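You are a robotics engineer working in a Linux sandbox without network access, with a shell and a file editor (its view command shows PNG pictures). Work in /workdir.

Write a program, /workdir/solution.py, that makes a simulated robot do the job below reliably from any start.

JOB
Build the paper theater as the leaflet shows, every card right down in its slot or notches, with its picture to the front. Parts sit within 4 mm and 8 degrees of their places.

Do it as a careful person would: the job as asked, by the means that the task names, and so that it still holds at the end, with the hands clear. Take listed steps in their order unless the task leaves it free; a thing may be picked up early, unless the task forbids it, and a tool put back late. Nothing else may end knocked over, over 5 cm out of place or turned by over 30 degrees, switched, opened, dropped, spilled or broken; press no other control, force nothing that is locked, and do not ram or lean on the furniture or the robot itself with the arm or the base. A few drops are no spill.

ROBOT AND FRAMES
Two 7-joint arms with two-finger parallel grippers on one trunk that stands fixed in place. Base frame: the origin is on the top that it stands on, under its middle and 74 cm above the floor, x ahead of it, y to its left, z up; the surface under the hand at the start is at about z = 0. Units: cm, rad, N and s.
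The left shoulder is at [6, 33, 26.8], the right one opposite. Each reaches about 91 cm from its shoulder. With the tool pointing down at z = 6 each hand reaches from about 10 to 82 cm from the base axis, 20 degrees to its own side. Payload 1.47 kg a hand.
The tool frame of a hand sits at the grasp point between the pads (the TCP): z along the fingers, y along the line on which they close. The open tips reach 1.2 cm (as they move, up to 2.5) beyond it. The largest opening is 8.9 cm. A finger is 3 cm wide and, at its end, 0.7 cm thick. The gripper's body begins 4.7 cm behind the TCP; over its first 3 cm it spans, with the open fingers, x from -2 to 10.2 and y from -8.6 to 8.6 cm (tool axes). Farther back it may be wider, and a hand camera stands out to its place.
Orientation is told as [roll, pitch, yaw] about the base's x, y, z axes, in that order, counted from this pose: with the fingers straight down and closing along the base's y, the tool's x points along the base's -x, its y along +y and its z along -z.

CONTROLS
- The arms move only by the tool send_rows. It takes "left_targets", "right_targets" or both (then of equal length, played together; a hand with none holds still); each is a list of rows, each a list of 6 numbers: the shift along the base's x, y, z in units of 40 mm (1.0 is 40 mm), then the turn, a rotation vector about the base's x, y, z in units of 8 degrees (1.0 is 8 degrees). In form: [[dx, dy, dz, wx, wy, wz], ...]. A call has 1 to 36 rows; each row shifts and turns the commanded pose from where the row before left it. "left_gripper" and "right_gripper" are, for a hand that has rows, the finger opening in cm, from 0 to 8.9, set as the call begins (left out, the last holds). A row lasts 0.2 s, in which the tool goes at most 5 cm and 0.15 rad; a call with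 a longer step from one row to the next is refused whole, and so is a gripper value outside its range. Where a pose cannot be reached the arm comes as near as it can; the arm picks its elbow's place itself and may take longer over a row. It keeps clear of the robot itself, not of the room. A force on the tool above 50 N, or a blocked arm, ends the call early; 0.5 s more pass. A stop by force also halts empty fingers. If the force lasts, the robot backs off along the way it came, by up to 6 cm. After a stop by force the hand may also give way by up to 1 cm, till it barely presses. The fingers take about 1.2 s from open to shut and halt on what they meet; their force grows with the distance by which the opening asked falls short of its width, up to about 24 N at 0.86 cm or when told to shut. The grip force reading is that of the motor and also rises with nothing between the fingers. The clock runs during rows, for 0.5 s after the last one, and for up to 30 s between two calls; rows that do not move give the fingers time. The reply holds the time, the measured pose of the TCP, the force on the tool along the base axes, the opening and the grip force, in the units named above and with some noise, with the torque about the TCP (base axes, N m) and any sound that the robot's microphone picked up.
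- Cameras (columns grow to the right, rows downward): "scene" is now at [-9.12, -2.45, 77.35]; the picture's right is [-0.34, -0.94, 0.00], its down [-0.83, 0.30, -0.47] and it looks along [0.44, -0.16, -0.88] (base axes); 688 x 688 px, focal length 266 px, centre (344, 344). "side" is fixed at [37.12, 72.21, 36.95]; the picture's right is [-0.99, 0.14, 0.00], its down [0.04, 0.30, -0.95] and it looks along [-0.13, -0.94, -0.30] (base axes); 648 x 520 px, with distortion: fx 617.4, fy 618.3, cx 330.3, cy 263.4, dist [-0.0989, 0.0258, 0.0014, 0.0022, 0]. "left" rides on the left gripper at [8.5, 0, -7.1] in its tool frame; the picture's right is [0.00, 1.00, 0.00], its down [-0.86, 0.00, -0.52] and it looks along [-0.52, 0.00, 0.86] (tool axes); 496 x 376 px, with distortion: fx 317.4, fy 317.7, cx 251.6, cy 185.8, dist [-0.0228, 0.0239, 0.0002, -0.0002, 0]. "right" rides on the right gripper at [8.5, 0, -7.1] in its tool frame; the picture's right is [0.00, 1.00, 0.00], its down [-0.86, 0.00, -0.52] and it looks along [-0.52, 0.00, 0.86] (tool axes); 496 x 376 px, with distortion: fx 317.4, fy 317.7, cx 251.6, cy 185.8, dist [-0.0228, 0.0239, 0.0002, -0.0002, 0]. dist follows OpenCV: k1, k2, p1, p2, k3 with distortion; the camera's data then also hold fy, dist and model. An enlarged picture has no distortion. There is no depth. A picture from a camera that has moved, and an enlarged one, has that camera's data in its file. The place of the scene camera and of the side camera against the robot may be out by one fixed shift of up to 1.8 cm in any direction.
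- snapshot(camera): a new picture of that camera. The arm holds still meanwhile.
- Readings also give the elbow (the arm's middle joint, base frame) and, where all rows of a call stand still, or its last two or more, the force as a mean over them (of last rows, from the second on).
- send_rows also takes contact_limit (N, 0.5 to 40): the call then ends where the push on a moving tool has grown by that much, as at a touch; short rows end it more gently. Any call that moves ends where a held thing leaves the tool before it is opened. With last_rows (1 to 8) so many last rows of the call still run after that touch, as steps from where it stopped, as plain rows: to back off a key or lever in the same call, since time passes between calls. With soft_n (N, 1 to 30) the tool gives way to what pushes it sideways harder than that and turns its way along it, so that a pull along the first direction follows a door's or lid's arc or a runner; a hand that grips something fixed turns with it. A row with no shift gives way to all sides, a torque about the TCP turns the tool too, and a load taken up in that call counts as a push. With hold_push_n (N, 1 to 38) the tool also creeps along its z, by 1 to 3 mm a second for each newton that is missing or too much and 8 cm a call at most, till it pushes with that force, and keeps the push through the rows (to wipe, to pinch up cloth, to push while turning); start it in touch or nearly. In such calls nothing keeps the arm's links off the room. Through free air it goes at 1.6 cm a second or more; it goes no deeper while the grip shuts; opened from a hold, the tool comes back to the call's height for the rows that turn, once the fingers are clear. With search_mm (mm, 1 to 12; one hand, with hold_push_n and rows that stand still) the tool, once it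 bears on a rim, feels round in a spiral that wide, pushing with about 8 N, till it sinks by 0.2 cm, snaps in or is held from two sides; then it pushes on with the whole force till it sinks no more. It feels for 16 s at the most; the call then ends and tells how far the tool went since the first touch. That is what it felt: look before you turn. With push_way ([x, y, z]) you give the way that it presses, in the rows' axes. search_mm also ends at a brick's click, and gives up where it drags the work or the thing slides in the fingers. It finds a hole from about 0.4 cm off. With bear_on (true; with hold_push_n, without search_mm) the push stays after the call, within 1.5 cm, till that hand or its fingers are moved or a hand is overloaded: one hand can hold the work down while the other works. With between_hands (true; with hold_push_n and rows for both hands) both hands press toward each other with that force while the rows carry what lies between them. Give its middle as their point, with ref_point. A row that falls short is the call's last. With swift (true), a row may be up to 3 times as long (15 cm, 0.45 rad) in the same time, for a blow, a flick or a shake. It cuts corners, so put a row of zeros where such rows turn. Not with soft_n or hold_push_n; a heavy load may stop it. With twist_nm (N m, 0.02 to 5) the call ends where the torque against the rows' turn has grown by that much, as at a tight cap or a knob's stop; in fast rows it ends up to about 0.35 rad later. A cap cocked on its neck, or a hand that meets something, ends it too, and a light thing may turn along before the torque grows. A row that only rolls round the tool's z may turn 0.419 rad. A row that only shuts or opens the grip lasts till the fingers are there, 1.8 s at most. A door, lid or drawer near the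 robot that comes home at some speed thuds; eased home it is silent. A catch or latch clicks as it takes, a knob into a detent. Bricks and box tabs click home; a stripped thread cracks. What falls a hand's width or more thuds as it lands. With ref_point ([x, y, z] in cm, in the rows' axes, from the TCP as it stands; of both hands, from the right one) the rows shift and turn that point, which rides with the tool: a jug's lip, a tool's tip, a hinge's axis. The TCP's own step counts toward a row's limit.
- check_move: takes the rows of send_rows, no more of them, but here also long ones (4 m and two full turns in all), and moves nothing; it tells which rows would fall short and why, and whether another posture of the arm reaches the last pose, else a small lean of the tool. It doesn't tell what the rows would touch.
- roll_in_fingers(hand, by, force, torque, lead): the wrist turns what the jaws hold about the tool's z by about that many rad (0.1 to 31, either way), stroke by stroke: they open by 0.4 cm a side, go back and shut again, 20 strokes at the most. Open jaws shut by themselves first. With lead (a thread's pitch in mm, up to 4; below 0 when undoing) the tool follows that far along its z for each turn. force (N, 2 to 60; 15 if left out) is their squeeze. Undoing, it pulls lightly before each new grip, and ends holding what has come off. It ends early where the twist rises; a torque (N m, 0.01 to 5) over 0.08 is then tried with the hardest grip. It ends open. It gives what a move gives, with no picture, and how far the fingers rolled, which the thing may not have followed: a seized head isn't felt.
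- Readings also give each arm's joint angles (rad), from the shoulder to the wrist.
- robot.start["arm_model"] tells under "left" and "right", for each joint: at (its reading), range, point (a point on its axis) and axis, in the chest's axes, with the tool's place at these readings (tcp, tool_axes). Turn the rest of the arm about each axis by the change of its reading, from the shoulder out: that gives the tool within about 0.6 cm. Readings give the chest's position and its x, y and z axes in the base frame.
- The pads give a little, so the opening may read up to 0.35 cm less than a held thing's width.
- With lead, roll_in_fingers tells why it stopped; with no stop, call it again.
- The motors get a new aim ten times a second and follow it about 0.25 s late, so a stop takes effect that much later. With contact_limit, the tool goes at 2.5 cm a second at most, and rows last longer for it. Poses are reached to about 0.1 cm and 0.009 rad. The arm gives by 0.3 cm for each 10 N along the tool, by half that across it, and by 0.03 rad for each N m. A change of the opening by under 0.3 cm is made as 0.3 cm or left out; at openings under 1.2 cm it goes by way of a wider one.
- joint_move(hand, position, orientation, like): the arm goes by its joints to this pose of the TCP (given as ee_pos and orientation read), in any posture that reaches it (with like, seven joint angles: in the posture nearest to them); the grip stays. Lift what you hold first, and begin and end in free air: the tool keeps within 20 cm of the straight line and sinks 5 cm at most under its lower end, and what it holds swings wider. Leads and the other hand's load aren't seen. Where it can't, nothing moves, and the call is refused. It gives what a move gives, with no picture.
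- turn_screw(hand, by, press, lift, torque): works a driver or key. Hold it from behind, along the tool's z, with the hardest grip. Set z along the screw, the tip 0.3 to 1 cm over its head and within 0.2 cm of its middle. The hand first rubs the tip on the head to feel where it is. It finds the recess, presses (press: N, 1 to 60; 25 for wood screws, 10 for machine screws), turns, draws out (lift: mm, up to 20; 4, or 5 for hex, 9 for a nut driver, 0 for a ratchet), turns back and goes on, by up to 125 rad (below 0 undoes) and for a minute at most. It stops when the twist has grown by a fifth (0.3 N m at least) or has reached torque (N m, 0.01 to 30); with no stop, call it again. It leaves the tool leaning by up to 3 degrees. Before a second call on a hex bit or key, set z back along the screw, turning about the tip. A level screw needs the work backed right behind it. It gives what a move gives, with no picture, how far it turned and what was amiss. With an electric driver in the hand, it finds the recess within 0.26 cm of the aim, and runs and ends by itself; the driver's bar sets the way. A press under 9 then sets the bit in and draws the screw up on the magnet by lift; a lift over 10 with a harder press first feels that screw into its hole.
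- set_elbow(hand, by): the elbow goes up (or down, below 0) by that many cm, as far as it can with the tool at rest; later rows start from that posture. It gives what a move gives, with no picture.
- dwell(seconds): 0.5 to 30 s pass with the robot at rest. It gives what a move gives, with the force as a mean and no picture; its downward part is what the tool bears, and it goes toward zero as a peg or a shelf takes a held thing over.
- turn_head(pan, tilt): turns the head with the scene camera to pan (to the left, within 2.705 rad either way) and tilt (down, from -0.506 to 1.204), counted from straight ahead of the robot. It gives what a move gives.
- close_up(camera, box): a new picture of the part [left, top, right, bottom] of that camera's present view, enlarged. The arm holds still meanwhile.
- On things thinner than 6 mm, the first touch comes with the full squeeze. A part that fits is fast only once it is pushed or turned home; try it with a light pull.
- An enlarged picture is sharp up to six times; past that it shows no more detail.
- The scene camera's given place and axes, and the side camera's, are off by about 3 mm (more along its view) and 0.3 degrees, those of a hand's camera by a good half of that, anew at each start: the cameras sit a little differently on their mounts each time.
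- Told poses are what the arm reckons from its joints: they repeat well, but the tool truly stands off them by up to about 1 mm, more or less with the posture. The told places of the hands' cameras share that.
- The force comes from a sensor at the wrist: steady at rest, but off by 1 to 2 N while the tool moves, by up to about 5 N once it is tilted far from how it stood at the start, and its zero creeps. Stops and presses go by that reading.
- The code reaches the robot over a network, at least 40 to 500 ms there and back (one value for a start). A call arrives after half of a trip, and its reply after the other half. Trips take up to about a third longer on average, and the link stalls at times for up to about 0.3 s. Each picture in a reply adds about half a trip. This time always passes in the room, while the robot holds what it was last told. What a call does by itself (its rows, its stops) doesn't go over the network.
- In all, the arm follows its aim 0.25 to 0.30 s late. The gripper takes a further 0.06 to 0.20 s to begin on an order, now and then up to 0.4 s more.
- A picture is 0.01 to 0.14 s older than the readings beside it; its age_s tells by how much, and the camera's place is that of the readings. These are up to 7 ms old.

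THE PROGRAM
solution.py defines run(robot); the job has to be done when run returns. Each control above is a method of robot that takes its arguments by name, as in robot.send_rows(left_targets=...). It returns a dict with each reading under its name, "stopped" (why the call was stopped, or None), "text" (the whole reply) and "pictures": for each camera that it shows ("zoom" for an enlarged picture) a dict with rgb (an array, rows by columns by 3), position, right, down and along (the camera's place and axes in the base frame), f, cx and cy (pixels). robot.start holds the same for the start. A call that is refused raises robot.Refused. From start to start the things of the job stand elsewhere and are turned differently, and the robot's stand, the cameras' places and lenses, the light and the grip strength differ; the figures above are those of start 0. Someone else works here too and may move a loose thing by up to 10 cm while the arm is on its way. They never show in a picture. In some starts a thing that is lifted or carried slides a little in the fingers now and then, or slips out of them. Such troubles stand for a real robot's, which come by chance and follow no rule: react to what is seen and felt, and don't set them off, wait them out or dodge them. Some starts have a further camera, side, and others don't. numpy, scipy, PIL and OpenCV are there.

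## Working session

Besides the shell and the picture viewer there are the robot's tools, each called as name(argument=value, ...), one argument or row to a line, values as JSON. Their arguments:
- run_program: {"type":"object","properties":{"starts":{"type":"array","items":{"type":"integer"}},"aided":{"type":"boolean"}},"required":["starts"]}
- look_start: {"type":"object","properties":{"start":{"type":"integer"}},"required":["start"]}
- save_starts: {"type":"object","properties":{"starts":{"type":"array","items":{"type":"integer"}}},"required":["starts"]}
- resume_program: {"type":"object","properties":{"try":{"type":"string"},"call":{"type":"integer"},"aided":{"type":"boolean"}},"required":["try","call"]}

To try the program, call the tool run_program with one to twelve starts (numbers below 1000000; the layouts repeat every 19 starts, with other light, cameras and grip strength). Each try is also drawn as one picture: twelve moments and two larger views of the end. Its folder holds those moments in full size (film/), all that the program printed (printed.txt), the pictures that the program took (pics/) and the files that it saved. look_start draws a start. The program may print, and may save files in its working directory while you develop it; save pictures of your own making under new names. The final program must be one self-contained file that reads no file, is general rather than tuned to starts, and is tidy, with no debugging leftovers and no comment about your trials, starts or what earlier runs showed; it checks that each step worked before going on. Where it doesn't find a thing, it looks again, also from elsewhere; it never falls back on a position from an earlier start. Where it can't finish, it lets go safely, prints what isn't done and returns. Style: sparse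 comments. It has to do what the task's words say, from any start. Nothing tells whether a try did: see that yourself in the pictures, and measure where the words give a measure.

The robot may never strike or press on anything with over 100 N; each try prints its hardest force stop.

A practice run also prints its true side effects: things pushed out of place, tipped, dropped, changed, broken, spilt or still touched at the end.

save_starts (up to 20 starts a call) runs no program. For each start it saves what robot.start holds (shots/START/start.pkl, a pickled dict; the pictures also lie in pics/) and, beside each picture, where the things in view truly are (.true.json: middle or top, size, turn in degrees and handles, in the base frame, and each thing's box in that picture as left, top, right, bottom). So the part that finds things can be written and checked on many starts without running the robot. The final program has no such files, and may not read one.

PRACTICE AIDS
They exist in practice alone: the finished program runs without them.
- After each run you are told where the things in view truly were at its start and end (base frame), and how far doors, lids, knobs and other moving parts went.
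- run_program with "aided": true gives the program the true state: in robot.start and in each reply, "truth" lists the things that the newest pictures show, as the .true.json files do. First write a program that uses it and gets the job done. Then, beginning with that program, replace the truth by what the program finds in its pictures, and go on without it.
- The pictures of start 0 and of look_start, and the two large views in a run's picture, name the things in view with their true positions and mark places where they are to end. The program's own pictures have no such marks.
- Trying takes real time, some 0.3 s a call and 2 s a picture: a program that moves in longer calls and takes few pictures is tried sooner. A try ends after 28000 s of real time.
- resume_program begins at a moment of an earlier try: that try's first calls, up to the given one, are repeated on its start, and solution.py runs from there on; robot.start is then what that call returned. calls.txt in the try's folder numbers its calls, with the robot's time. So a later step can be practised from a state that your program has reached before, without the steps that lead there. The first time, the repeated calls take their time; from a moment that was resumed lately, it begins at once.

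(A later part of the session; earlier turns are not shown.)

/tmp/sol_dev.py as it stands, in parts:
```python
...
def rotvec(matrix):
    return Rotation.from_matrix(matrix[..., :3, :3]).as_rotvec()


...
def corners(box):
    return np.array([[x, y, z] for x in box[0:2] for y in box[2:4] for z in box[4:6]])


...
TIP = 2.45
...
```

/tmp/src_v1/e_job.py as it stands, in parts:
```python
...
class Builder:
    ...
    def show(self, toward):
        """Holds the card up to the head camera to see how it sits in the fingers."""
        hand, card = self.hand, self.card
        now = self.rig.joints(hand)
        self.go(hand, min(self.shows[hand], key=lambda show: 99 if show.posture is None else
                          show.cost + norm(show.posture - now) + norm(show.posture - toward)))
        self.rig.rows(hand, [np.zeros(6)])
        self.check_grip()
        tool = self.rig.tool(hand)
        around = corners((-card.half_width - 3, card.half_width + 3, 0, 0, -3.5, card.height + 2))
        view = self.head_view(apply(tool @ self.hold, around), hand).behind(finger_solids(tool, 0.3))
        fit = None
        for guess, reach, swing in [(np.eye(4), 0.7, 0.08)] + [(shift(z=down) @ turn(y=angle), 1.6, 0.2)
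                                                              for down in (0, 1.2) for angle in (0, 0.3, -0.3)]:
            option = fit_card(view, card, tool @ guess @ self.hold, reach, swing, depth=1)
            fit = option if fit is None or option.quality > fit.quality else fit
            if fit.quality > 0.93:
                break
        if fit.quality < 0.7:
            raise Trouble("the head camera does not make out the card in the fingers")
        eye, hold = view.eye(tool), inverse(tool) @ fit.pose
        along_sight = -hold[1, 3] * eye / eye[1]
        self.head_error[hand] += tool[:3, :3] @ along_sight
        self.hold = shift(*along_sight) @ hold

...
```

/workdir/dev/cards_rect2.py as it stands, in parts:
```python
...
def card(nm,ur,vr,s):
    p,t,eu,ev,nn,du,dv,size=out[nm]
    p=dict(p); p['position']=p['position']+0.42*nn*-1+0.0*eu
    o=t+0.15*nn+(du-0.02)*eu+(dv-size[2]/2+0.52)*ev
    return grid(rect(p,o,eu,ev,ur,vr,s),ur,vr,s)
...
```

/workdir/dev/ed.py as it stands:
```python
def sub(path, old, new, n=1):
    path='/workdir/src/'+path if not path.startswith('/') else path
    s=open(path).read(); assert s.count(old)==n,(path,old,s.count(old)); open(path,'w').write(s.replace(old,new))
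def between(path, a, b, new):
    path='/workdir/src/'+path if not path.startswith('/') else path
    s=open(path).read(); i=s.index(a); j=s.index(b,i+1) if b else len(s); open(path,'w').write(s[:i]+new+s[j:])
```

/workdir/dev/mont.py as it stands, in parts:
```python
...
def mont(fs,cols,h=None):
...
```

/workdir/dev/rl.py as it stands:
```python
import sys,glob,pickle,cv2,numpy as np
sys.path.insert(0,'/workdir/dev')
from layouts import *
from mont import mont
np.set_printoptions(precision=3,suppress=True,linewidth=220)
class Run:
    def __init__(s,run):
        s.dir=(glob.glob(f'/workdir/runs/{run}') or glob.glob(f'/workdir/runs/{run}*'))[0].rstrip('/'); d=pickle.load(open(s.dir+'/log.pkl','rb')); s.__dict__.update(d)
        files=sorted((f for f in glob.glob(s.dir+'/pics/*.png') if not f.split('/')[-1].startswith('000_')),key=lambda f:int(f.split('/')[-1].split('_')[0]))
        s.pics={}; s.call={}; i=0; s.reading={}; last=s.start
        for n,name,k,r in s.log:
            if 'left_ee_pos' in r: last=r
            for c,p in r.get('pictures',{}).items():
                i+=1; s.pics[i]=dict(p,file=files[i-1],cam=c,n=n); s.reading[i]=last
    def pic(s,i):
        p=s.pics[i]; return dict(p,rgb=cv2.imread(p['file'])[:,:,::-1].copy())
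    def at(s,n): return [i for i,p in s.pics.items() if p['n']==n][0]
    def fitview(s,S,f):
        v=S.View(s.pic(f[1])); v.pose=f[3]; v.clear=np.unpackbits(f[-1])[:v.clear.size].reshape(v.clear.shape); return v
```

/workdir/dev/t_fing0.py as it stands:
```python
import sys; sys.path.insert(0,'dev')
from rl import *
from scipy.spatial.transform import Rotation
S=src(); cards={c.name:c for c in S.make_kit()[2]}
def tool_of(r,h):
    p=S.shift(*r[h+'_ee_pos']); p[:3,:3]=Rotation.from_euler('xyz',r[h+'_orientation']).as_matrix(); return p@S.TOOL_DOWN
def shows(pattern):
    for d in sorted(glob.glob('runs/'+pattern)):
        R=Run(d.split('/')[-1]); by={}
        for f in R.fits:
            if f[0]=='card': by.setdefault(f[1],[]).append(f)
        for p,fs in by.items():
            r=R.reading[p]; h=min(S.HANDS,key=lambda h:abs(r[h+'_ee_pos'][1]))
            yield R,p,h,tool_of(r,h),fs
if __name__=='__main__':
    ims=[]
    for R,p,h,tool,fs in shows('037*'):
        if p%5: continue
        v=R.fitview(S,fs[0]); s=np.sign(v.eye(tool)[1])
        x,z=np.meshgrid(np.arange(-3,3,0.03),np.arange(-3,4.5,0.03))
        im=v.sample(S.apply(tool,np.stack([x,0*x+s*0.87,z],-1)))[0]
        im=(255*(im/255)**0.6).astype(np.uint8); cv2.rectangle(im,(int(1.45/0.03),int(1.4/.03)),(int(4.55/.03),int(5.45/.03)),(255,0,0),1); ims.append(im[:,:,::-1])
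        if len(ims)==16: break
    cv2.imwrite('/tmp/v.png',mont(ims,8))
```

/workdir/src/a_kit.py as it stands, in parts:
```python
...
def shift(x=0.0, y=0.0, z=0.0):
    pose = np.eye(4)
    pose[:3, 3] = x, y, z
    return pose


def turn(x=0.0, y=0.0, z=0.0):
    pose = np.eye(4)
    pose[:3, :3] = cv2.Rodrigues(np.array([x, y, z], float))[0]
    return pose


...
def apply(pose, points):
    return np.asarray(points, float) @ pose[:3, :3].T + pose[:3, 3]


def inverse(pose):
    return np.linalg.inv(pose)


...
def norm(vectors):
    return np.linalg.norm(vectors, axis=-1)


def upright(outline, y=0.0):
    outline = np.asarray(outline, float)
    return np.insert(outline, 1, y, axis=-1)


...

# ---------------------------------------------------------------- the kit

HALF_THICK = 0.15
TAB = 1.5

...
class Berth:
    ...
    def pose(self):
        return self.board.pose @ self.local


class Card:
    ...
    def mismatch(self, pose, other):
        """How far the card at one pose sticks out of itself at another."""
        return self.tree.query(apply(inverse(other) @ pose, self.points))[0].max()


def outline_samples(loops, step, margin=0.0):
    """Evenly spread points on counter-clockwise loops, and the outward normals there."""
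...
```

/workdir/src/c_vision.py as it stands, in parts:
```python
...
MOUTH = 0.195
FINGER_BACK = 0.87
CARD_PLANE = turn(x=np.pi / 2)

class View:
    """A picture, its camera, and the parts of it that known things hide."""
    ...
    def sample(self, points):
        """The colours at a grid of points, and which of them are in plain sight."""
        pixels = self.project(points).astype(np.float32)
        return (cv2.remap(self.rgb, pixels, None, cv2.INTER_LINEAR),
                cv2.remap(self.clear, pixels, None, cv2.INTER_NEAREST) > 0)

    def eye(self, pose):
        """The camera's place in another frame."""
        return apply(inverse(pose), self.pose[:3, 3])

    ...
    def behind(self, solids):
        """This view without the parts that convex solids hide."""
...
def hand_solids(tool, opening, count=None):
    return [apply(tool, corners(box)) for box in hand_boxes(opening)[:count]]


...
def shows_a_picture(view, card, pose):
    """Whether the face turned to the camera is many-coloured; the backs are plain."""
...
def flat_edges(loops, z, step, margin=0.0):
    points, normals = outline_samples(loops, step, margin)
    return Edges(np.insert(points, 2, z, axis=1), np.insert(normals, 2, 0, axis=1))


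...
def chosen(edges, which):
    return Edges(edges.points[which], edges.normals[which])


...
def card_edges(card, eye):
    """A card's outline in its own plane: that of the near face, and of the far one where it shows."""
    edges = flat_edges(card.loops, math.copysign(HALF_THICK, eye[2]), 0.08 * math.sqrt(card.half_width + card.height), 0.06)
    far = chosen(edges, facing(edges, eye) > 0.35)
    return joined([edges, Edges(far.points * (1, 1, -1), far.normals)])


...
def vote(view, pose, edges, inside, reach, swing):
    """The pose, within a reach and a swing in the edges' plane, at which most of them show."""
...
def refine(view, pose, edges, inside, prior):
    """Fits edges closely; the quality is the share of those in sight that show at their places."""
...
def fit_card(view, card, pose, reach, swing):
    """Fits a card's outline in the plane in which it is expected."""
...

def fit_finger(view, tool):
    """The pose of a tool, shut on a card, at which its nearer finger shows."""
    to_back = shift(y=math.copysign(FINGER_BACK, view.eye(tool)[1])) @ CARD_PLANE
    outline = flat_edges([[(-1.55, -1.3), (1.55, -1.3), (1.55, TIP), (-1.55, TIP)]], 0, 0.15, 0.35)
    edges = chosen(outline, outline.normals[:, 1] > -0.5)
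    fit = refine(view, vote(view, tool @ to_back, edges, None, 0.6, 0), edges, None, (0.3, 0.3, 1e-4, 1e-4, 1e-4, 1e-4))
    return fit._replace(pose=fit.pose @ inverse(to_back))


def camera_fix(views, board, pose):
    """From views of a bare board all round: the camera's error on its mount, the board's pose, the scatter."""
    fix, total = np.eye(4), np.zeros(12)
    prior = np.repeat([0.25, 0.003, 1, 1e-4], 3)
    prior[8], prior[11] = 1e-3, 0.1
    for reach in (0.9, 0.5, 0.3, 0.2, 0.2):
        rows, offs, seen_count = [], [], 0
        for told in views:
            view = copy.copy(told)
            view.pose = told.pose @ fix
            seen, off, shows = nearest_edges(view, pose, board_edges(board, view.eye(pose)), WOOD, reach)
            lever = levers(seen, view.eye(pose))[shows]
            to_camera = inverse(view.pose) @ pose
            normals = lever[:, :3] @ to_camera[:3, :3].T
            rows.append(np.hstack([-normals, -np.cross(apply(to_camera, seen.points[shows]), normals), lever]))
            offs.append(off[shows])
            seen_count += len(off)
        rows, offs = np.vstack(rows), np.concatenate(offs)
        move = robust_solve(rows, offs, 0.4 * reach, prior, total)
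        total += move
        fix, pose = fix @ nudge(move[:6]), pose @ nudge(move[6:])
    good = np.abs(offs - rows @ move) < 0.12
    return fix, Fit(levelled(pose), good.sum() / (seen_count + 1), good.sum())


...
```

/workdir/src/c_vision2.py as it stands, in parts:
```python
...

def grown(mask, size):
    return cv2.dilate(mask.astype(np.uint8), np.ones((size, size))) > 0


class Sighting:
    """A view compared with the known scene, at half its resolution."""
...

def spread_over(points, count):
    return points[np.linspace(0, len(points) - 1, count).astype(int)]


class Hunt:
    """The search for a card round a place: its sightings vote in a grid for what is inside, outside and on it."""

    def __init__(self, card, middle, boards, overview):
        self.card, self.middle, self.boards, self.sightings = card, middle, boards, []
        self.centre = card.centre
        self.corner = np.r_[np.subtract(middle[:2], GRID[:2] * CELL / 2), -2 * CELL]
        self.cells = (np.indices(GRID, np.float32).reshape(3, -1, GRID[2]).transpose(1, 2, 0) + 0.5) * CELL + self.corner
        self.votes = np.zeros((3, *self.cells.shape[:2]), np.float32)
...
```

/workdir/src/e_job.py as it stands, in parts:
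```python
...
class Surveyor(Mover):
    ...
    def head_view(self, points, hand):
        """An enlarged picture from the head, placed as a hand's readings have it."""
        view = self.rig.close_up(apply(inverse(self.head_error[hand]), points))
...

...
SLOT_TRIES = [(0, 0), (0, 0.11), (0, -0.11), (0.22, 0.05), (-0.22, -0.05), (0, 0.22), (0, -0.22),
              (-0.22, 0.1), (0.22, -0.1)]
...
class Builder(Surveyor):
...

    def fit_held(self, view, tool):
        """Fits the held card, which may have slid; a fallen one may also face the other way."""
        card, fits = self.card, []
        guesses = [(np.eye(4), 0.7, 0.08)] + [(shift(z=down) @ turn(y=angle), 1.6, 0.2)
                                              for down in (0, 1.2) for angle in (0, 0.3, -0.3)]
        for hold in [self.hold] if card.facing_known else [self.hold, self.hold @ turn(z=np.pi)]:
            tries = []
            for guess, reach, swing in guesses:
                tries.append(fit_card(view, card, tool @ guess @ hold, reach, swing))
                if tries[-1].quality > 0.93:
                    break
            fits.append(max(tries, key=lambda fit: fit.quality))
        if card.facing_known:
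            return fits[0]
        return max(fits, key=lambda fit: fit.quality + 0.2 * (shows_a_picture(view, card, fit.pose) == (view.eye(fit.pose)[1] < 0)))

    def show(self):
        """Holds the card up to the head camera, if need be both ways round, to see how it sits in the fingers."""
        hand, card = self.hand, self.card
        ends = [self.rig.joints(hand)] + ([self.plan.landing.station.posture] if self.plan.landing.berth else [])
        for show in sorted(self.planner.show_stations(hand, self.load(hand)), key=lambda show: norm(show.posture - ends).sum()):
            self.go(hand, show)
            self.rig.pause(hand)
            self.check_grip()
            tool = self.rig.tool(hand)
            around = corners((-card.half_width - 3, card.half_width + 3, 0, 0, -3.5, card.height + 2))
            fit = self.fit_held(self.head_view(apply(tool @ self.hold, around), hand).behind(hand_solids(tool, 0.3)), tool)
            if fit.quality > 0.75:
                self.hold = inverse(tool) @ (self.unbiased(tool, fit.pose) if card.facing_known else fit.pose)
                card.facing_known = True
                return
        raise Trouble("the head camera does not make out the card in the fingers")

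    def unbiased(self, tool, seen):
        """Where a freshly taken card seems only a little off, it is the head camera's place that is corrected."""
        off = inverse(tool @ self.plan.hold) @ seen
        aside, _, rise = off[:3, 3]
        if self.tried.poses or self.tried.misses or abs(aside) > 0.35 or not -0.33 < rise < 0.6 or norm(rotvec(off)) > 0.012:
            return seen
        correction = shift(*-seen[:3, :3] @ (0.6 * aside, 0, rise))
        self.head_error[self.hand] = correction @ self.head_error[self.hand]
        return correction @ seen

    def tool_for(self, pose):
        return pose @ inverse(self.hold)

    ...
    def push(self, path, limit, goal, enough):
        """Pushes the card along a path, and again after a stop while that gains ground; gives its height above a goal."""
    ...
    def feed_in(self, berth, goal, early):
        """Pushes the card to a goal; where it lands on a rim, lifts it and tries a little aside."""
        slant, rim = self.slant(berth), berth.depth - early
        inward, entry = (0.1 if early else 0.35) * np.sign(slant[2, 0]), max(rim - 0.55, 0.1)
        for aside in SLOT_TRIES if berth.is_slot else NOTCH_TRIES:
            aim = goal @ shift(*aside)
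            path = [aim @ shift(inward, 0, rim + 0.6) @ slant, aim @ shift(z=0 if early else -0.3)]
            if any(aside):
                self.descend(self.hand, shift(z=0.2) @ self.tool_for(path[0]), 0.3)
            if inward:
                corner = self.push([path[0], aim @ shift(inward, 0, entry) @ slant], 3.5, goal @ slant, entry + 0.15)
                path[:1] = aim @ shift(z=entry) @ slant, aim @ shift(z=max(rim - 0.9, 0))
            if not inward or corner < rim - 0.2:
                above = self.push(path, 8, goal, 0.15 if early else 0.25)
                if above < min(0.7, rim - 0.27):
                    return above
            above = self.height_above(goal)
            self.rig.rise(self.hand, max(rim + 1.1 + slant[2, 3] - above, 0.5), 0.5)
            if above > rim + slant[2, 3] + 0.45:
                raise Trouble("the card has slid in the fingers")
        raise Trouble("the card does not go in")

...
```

```bash
cd /workdir && export OMP_NUM_THREADS=1 OPENBLAS_NUM_THREADS=1 && python3 - <<'E'
import sys,re; sys.path.insert(0,'dev')
from ed import *
s=open('src/c_vision.py').read()
old=s[s.index('def fit_finger'):s.index('def camera_fix')]
sub('c_vision.py',old,'''def held_guesses(view, card, tool, count):
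    """Poses between the pads, turned by any angle, at which much of a card's outline shows."""
    cell, half = 0.15, 200
    grid = np.stack(np.meshgrid(*[np.arange(-half, half + 1) * cell] * 2), -1)
    colours, clear = view.sample(apply(tool, upright(grid)))
    along_z, along_x = np.gradient(np.log(cv2.GaussianBlur(colours, (0, 0), 0.8) + 15), axis=(0, 1))
    slopes = (along_x + 1j * along_z) ** 2
    field = (slopes.sum(-1) / (np.abs(slopes).sum(-1) + 0.004) * ~grown(~clear, 3)).ravel()
    rim, outward = (spread_over(column, 100) for column in outline_samples(card.loops, 0.1))
    pads = upright(np.mgrid[-card.half_width - 2:card.half_width + 2:0.2, -2:card.height + 2:0.2].reshape(2, -1).T)
    scores, poses = [], []
    for angle in np.arange(0, 2 * np.pi, 0.25 / norm(card.points - card.centre).max()):
        rim_cells, pad_cells = (np.rint(apply(turn(y=angle), points) / cell).astype(int) @ (1, 0, len(grid))
                                for points in (upright(rim), pads))
        ways = apply(turn(y=angle), upright(outward)) @ (1, 0, -1j)
        matches = (field[rim_cells - pad_cells[:, None] + field.size // 2] @ ways ** 2).real
        scores.append(matches.max())
        poses.append(tool @ turn(y=angle) @ shift(*-pads[matches.argmax()]))
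    peaks = np.where(scores == maximum_filter1d(scores, 7, mode="wrap"), scores, 0)
    return [poses[best] for best in np.argsort(-peaks)[:count]]


def fit_finger(view, tool):
    """The pose of a tool, shut on a card, at which its nearer finger shows."""
    back = tool @ shift(-0.025, math.copysign(0.87, view.eye(tool)[1]), TIP - 0.055) @ CARD_PLANE
    outline = flat_edges([[(-1.55, -3.7), (1.55, -3.7), (1.55, 0), (-1.55, 0)]], 0, 0.15, 0.35)
    edges = chosen(outline, outline.normals[:, 1] > -0.5)
    own_colour = np.median(view.sample(apply(back, edges.points[None] / 2 - (0, 1, 0)))[0][0], axis=0)
    view = copy.copy(view)
    view.rgb = np.dstack([100 * np.tanh(norm(np.log((view.rgb + 15) / (own_colour + 15))) / 0.7)] * 3)
    likeness = -np.ones(3) / 3
    fit = refine(view, vote(view, back, edges, 0.3 * likeness, 0.7, 0), edges, likeness, (0.3, 0.3, 1e-4, 1e-4, 1e-4, 1e-4))
    return fit.pose @ inverse(back) @ tool if fit.quality > 0.65 else tool


''')
sub('c_vision.py','FINGER_BACK = 0.87\n','')
sub('c_vision2.py','''def grown(mask, size):
    return cv2.dilate(mask.astype(np.uint8), np.ones((size, size))) > 0


''','')
sub('c_vision2.py','''def spread_over(points, count):
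    return points[np.linspace(0, len(points) - 1, count).astype(int)]


''','')
sub('a_kit.py','''

# ---------------------------------------------------------------- the kit
''','''

def spread_over(points, count):
    return points[np.linspace(0, len(points) - 1, count).astype(int)]


def grown(mask, size):
    return cv2.dilate(mask.astype(np.uint8), np.ones((size, size))) > 0


# ---------------------------------------------------------------- the kit
''')
E
cat > dev/t_glob.py <<'E'
import sys,time; sys.path.insert(0,'dev')
from t_fing0 import *
good=0; n=0; T=0; rivals=[]; shares=[]
for R,p,h,tool,fs in shows('03[478]*'):
    f=max(fs,key=lambda f:f[7][1]); c=cards[f[2]]
    if f[7][1]>0.88 and p%3: continue
    v=R.fitview(S,f); t=time.time()
    fits=[S.fit_card(v,c,g,0.5,0.05) for flip in (0,np.pi) for g in S.held_guesses(v,c,tool@S.turn(z=flip),3)]; T+=time.time()-t
    b=max(fits,key=lambda f:f.quality); m=c.mismatch(b.pose,f[7][0]); n+=1; tot=len(S.card_edges(c,v.eye(b.pose@S.CARD_PLANE)).points)
    if f[7][1]>0.88: rivals.append((max([x.quality for x in fits if c.mismatch(x.pose,f[7][0])>0.5],default=0),c.name)); shares.append(f[7][2]/tot)
    if m<0.3 and f[7][1]>0.8: good+=1
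    else: print(R.dir[-11:],R.pics[p]['n'],c.name,'local %.2f global %.2f share %.2f mismatch %.1f'%(f[7][1],b.quality,b.count/tot,m))
print(good,n,T/n,sorted(rivals)[-6:],np.percentile(shares,[0,5,50]))
E
python3 dev/t_glob.py
```

```text
/034_start1 595 moon hanger local 0.79 global 0.79 share 0.75 mismatch 0.1
/034_start1 616 cloud hanger local 0.79 global 0.78 share 0.74 mismatch 0.2
034_start15 385 moon hanger local 0.80 global 0.80 share 0.74 mismatch 0.1
037_start39 156 hill local 0.48 global 0.87 share 0.42 mismatch 9.0
037_start39 159 hill local 0.60 global 0.68 share 0.38 mismatch 9.0
037_start39 161 hill local 0.60 global 0.68 share 0.38 mismatch 8.9
037_start39 164 hill local 0.62 global 0.92 share 0.45 mismatch 9.2
037_start39 166 hill local 0.61 global 0.78 share 0.38 mismatch 8.3
037_start39 169 hill local 0.67 global 0.67 share 0.61 mismatch 0.2
037_start39 171 hill local 0.66 global 0.71 share 0.38 mismatch 9.0
037_start39 174 hill local 0.62 global 0.60 share 0.56 mismatch 0.2
037_start39 176 hill local 0.56 global 0.81 share 0.39 mismatch 7.9
037_start39 179 hill local 0.66 global 0.66 share 0.62 mismatch 0.2
037_start39 595 moon hanger local 0.80 global 0.80 share 0.76 mismatch 0.1
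037_start42 347 left rail local 0.73 global 0.73 share 0.66 mismatch 0.1
038_start57 359 hedgehog local 0.47 global 0.88 share 0.63 mismatch 2.5
038_start57 362 hedgehog local 0.40 global 0.90 share 0.67 mismatch 1.5
038_start57 364 hedgehog local 0.40 global 0.92 share 0.68 mismatch 1.5
038_start57 367 hedgehog local 0.56 global 0.92 share 0.67 mismatch 2.6
038_start57 369 hedgehog local 0.53 global 0.94 share 0.68 mismatch 2.5
038_start57 372 hedgehog local 0.43 global 0.88 share 0.66 mismatch 1.7
038_start57 374 hedgehog local 0.40 global 0.88 share 0.66 mismatch 1.8
038_start57 377 hedgehog local 0.52 global 0.92 share 0.67 mismatch 2.6
038_start57 379 hedgehog local 0.47 global 0.90 share 0.65 mismatch 2.6
038_start57 382 hedgehog local 0.40 global 0.92 share 0.68 mismatch 1.5
038_start62 291 hedgehog local 0.70 global 1.00 share 0.73 mismatch 0.8
038_start62 294 hedgehog local 0.66 global 1.00 share 0.70 mismatch 1.3
038_start62 296 hedgehog local 0.65 global 0.98 share 0.69 mismatch 0.7
038_start62 299 hedgehog local 0.72 global 0.97 share 0.71 mismatch 0.7
038_start62 301 hedgehog local 0.66 global 0.97 share 0.72 mismatch 0.7
038_start62 304 hedgehog local 0.63 global 1.00 share 0.72 mismatch 0.7
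038_start62 306 hedgehog local 0.66 global 1.00 share 0.72 mismatch 0.7
038_start62 309 hedgehog local 0.74 global 0.97 share 0.71 mismatch 0.7
038_start62 311 hedgehog local 0.72 global 0.97 share 0.72 mismatch 0.7
038_start62 314 hedgehog local 0.68 global 1.00 share 0.71 mismatch 1.3
038_start62 620 fence local 0.65 global 0.79 share 0.73 mismatch 2.5
038_start62 625 fence local 0.51 global 0.81 share 0.73 mismatch 4.4
038_start62 627 fence local 0.50 global 0.81 share 0.73 mismatch 3.8
038_start62 632 fence local 0.60 global 0.78 share 0.72 mismatch 2.5
038_start62 634 fence local 0.62 global 0.78 share 0.71 mismatch 3.8
038_start62 639 fence local 0.55 global 0.77 share 0.71 mismatch 2.5
038_start62 641 fence local 0.54 global 0.77 share 0.70 mismatch 2.5
038_start62 646 fence local 0.64 global 0.78 share 0.71 mismatch 3.8
038_start62 648 fence local 0.68 global 0.78 share 0.71 mismatch 3.8
038_start62 653 fence local 0.56 global 0.80 share 0.72 mismatch 2.5
038_start62 1095 fence local 0.79 global 0.79 share 0.68 mismatch 0.1
038_start63 212 cottage local 1.00 global 1.00 share 0.70 mismatch 0.9
112 159 2.4453701088263555 [(np.float64(0.8787878787878788), 'cottage'), (np.float64(0.9636363636363636), 'cottage'), (np.float64(0.9814814814814815), 'cottage'), (np.float64(1.0), 'cottage'), (np.float64(1.0), 'cottage'), (np.float64(1.0), 'cottage')] [0.415 0.518 0.83 ]
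```

```bash
cd /workdir && export OMP_NUM_THREADS=1 OPENBLAS_NUM_THREADS=1 && python3 - <<'E'
import sys,re; sys.path.insert(0,'dev')
from ed import *
s=open('src/e_job.py').read()
sub('e_job.py',s[s.index('    def fit_held'):s.index('    def show(')],'')
sub('e_job.py',s[s.index('    def unbiased'):s.index('    def tool_for')],'')
sub('e_job.py',s[s.index('            around = corners((-card.half_width - 3'):s.index('                card.facing_known = True')],
'''            view = self.head_view(apply(tool @ self.hold, around), hand)
            tool = fit_finger(view, tool)
            fit = fit_held(view.behind(hand_solids(tool, 0.3)), card, tool, self.hold)
            if fit.quality > (0.68 if self.tried.misses > 1 else 0.76):
                self.hold = inverse(tool) @ fit.pose
''')
sub('e_job.py','''        for show in sorted(self.planner.show_stations''','''        margin = 7 if self.tried.misses % 2 else 3.5
        around = corners((-card.half_width - margin, card.half_width + margin, 0, 0, -margin, card.height + margin))
        for show in sorted(self.planner.show_stations''')
sub('c_vision.py','''def fit_finger(''','''def fit_held(view, card, tool, hold):
    """Fits a held card, which may have slid or hang by its very rim; a fallen one may face the other way."""
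    def rank(fit):
        agrees = not card.facing_known and shows_a_picture(view, card, fit.pose) == (view.eye(fit.pose)[1] < 0)
        return fit.quality + 1.5 * fit.count / max(other.count + 1 for other in fits) + 0.4 * agrees

    fits = [fit_card(view, card, tool @ hold, 0.7, 0.08)]
    if fits[0].quality < 0.9 or not card.facing_known:
        for flip in [np.pi * (hold[1, 1] < 0)] if card.facing_known else (0, np.pi):
            fits += [fit_card(view, card, guess, 0.5, 0.05) for guess in held_guesses(view, card, tool @ turn(z=flip), 3)]
    if max(fits, key=rank).quality < 0.76:
        for sag in np.copysign((0.1, 0.2), tool[2, 1]):
            hinge = tool @ shift(z=TIP) @ turn(x=sag) @ shift(z=-TIP) @ inverse(tool)
            fit = fit_card(view, card, hinge @ tool @ hold, 1, 0.15)
            fits.append(fit._replace(pose=inverse(hinge) @ fit.pose))
    return max(fits, key=rank)


def fit_finger(''')
E
cat > dev/t_held.py <<'E'
import sys,time; sys.path.insert(0,'dev')
from t_fing0 import *
good=n=0
for R,p,h,tool,fs in shows(sys.argv[1]):
    f=max(fs,key=lambda f:f[7][1]); c=cards[f[2]]; hold=S.inverse(tool)@fs[0][4]
    c.facing_known=all((S.inverse(tool)@g[4])[1,1]*hold[1,1]>0 for g in fs)
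    v=S.View(R.pic(p)); v.pose=f[3]; tool=S.fit_finger(v,tool); b=S.fit_held(v.behind(S.hand_solids(tool,0.3)),c,tool,hold); m=c.mismatch(b.pose,f[7][0]); n+=1
    d=S.inverse(tool@hold)@b.pose
    if m<0.25 and b.quality>0.8: good+=1
    else: print(R.dir[-11:],R.pics[p]['n'],c.name,c.facing_known,'old %.2f new %.2f mism %.1f'%(f[7][1],b.quality,m),np.round(d[[0,2],3],2),np.round(S.rotvec(d),2))
print(good,n)
E
python3 dev/t_held.py '03[478]*' | awk '!/hedgehog|62 6[2-5]. fence/ || NR%4==0'
```

```text
/034_start1 595 moon hanger True old 0.79 new 0.79 mism 0.1 [-0.07 -0.06] [ 0.    0.01 -0.  ]
/034_start1 616 cloud hanger True old 0.79 new 0.79 mism 0.2 [ 0.07 -0.  ] [ 0.  0. -0.]
034_start15 385 moon hanger True old 0.80 new 0.80 mism 0.1 [-0.07  0.03] [-0.    0.01  0.  ]
037_start39 156 hill False old 0.48 new 0.60 mism 0.2 [-0.04  0.14] [-0.  0.  0.]
037_start39 159 hill False old 0.60 new 1.00 mism 0.3 [-0.04 -0.35] [-0.   -0.01 -0.  ]
037_start39 161 hill False old 0.60 new 1.00 mism 0.3 [-0.04 -0.37] [-0.   -0.01 -0.  ]
037_start39 164 hill False old 0.62 new 0.60 mism 7.1 [-1.05 13.3 ] [ 0.   -3.05 -0.  ]
037_start39 166 hill False old 0.61 new 0.38 mism 0.9 [-0.33 -0.41] [ 0. -0.  0.]
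037_start39 169 hill False old 0.67 new 0.81 mism 0.4 [-0.02 -0.01] [-0.   -0.01 -0.  ]
037_start39 171 hill False old 0.66 new 0.83 mism 0.4 [-0.02 -0.02] [-0.   -0.01 -0.  ]
037_start39 174 hill False old 0.62 new 0.55 mism 1.1 [-0.07 -0.59] [-0. -0.  0.]
037_start39 176 hill False old 0.56 new 0.56 mism 1.1 [-0.06 -0.56] [-0. -0.  0.]
037_start39 179 hill False old 0.66 new 0.59 mism 1.9 [-0.01  0.35] [ 0.01 -0.   -3.14]
037_start39 595 moon hanger True old 0.80 new 0.80 mism 0.1 [ 0.06 -0.01] [-0.  0. -0.]
037_start42 347 left rail True old 0.73 new 0.66 mism 0.5 [ 0.33 -0.2 ] [-0.    0.03  0.  ]
038_start57 359 hedgehog True old 0.47 new 0.94 mism 2.5 [2.38 1.28] [ 0.   -0.97 -0.  ]
038_start57 369 hedgehog True old 0.53 new 0.94 mism 2.5 [2.39 1.26] [-0.   -0.97 -0.  ]
038_start57 379 hedgehog True old 0.47 new 0.92 mism 2.6 [2.4  1.27] [ 0.   -0.96 -0.  ]
038_start62 296 hedgehog False old 0.65 new 0.98 mism 0.7 [-0.5   6.09] [ 3.14 -0.   -0.02]
038_start62 306 hedgehog False old 0.66 new 0.98 mism 0.7 [-0.25  6.37] [ 3.14  0.   -0.02]
038_start62 620 fence True old 0.65 new 0.79 mism 2.5 [ 3.79 -0.07] [ 0.  0. -0.]
038_start62 634 fence True old 0.62 new 0.77 mism 3.8 [ 3.79 -0.07] [ 0.  0. -0.]
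038_start62 648 fence True old 0.68 new 0.77 mism 3.8 [ 3.79 -0.08] [ 0.    0.01 -0.  ]
038_start62 1095 fence False old 0.79 new 0.80 mism 0.1 [-0.27  0.01] [ 0.   -0.01 -0.  ]
038_start62 1314 moon hanger False old 0.86 new 0.80 mism 0.1 [ 0.13 -0.  ] [ 0. -0. -0.]
273 320
```

```bash
cd /workdir && export OMP_NUM_THREADS=1 OPENBLAS_NUM_THREADS=1 && python3 - <<'E'
import sys; sys.path.insert(0,'dev')
from ed import *
sub('e_job.py','''                above = self.push(path, 8, goal, 0.15 if early else 0.25)
                if above < min(0.7, rim - 0.27):
                    return above
''','''                above = self.push(path, 8, goal, 0.15 if early else 0.25)
                if above < min(0.7, felt_rim - 0.25):
                    return above
                felt_rim = np.clip(above, felt_rim, rim + 0.12)
''')
sub('e_job.py','''        for aside in SLOT_TRIES if''','''        felt_rim = rim
        for aside in SLOT_TRIES if''')
E
awk '/^>> recover hedgehog #322/{p=1} /^>> recover hedgehog #521/{p=0} p' runs/038_start62/log.txt | grep -E "verdict|slide|line|wiped|STOP" | sed -E 's/ n\[[^]]*\]//; s/mid \[[^]]*\]//; s/ +/ /g' | cut -c1-150 | head -40; python3 - <<'E'
import sys; sys.path.insert(0,'dev')
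from rl import *
R=Run('038_start62')
fs=[R.pics[i]['file'] for i in R.pics if 362<=R.pics[i]['n']<=372][1:4]+[R.pics[i]['file'] for i in R.pics if 727<=R.pics[i]['n']<=738][1:4]
cv2.imwrite('/tmp/v.png',mont(fs,3,400))
E
```

```text
 #330 verdict n2 r1.21 l0.32 c(8.5 -15.3 0.2) up[ 0.71 -0.7 -0. ] T[8.8, -15.0, 0.2] y-135 t90
 slide right c20.3 n19 o2.5 lean 25 edge -5.20 to c(-1.1 -15.2 0.2) up[-0.99 -0.16 -0. ]
 #335 line STOP z3.22 err [ 0.7 -0.04 -1.49] [-1. 2. -2.] F [-0.1, 0.4, 1.5] 2.56 6
 #339 wiped err [ 0.09 0.16 -0.24] [ 0. -1. -1.] F [0.9, 0.6, 7.0]
 STOP #340 send_rows stopped in row 2 (right hand): the held thing left the tool; the commanded pose is now the measured one
 #340 line STOP z3.22 err [-0.67 -0.07 1.63] [ 0. 3. -1.] F [-0.1, 1.0, 0.6] 2.52 None
 #350 verdict n2 r1.09 l0.27 c(-0.3 -17.0 0.1) up[ 0.07 -1. 0. ] T[0.0, -16.8, 0.2] y-175 t90
 slide right c19.3 n7 o2.5 lean 25 edge -5.20 to c(-0.8 -16.6 0.1) up[-0.98 -0.22 0. ]
 #355 line STOP z3.21 err [ 0.63 0. -1.52] [-1. -3. 3.] F [-1.0, 0.4, 0.7] 2.44 6
 #358 wiped err [ 0.16 0.23 -0.06] [ 5. -8. 9.] F [1.5, -0.3, 14.7]
 #369 verdict n2 r1.14 l0.20 c(-0.2 -16.8 0.1) up[-0.07 -1. 0. ] T[0.2, -16.7, 0.2] y177 t90
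 slide right c17.1 n7 o2.5 lean 0 edge -5.20 to c(-0.8 -16.4 0.1) up[-1. -0.08 0. ]
 #376 line STOP z2.82 err [ 0.04 0.01 -1.57] [ 2. -0. -2.] F [-1.4, 0.7, 0.6] 2.48 6
 STOP #378 send_rows stopped in row 8 (right hand): the force on the tool passed its limit at 50 N (the readings are from after the stop); the command
 #378 wiped err [-1.75 -1.03 0.04] [ -5. 12. 1246.] F [-1.2, 0.9, 0.4]
 #389 verdict n2 r1.09 l0.25 c(-0.4 -16.9 0.1) up[-0.2 -0.98 0. ] T[-0.1, -16.8, 0.2] y169 t90
 slide right c15.1 n6 o2.5 lean 25 edge -5.20 to c(-1.1 -16.6 0.1) up[-0.98 -0.21 0. ]
 #394 line STOP z3.22 err [-0.67 0.05 -1.51] [2. 0. 4.] F [-0.6, 0.7, 0.4] 2.52 6
 #397 wiped err [ 0.09 -0.02 -0.08] [-5. -5. 12.] F [2.7, -3.6, 15.2]
 #409 verdict n2 r0.83 l0.21 c(-0.6 -16.7 0.1) up[-0.26 -0.97 -0. ] T[-0.2, -16.7, 0.2] y166 t90
 #410 verdict n2 r0.83 l0.21 c(-0.6 -16.7 0.1) up[-0.26 -0.97 -0. ] T[-0.2, -16.7, 0.2] y166 t90
 #414 verdict n3 r1.08 l0.40 c(-0.5 -16.6 0.1) up[-0.24 -0.97 -0. ] T[-0.2, -16.7, 0.2] y166 t90
 slide right c18.4 n6 o2.5 lean 25 edge -5.20 to c(-1.1 -16.5 0.1) up[-0.98 -0.17 -0. ]
 #419 line STOP z3.20 err [ 0.67 -0.07 -1.49] [ 0. -2. -1.] F [-1.0, 0.3, 0.7] 2.48 6
 #422 wiped err [-0.06 0.15 -0.06] [ 3. -7. 2.] F [2.6, 0.5, 13.4]
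 #433 verdict n2 r0.61 l0.03 c(-0.7 -16.5 0.1) up[-0.44 -0.9 0. ] T[-0.5, -16.7, 0.2] y161 t90
 #434 verdict n2 r0.61 l0.03 c(-0.7 -16.5 0.1) up[-0.44 -0.9 0. ] T[-0.5, -16.7, 0.2] y161 t90
 #438 verdict n3 r1.08 l0.46 c(-0.8 -16.6 0.1) up[-0.32 -0.95 -0. ] T[-0.5, -16.7, 0.2] y161 t90
 slide right c20.9 n8 o2.5 lean 0 edge -5.20 to c(-2.8 -16.5 0.1) up[-1. 0.03 -0. ]
 #443 line STOP z2.83 err [-0.01 0.06 -1.58] [-2. -0. 0.] F [-0.9, 0.4, 0.4] 2.48 6
 STOP #445 send_rows stopped in row 2 (right hand): the force on the tool passed its limit at 50 N (the readings are from after the stop); the command
 #445 wiped err [ 1.22 -0.17 0. ] [ -5. -1. 1264.] F [-0.6, -0.5, 3.2]
 #456 verdict n2 r0.59 l0.06 c(-11.2 -8.7 0.2) up[-0.82 0.58 0. ] T[-0.5, -16.7, 0.2] y161 t90
 #457 verdict n2 r0.59 l0.06 c(-11.2 -8.7 0.2) up[-0.82 0.58 0. ] T[-0.5, -16.7, 0.2] y161 t90
 #461 verdict n3 r0.86 l0.13 c(1.8 -15.7 2.7) up[-0.36 0.81 0.47] T[-0.5, -16.7, 0.2] y161 t90
 slide None
 #483 verdict n2 r1.13 l0.14 c(-0.9 -16.7 -0.0) up[-0.33 -0.94 -0.03] T[-0.5, -16.7, 0.2] y161 t90
 #484 verdict n2 r1.13 l0.14 c(-0.9 -16.7 -0.0) up[-0.33 -0.94 -0.03] T[-0.5, -16.7, 0.2] y161 t90
 slide right c22.4 n7 o2.5 lean 0 edge -5.20 to c(-2.2 -16.7 -0.0) up[-1. 0.01 -0.03]
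 #489 line STOP z2.84 err [-0.04 0.08 -1.75] [-2. 0. -2.] F [-1.5, 0.3, -0.3] 2.52 6
```

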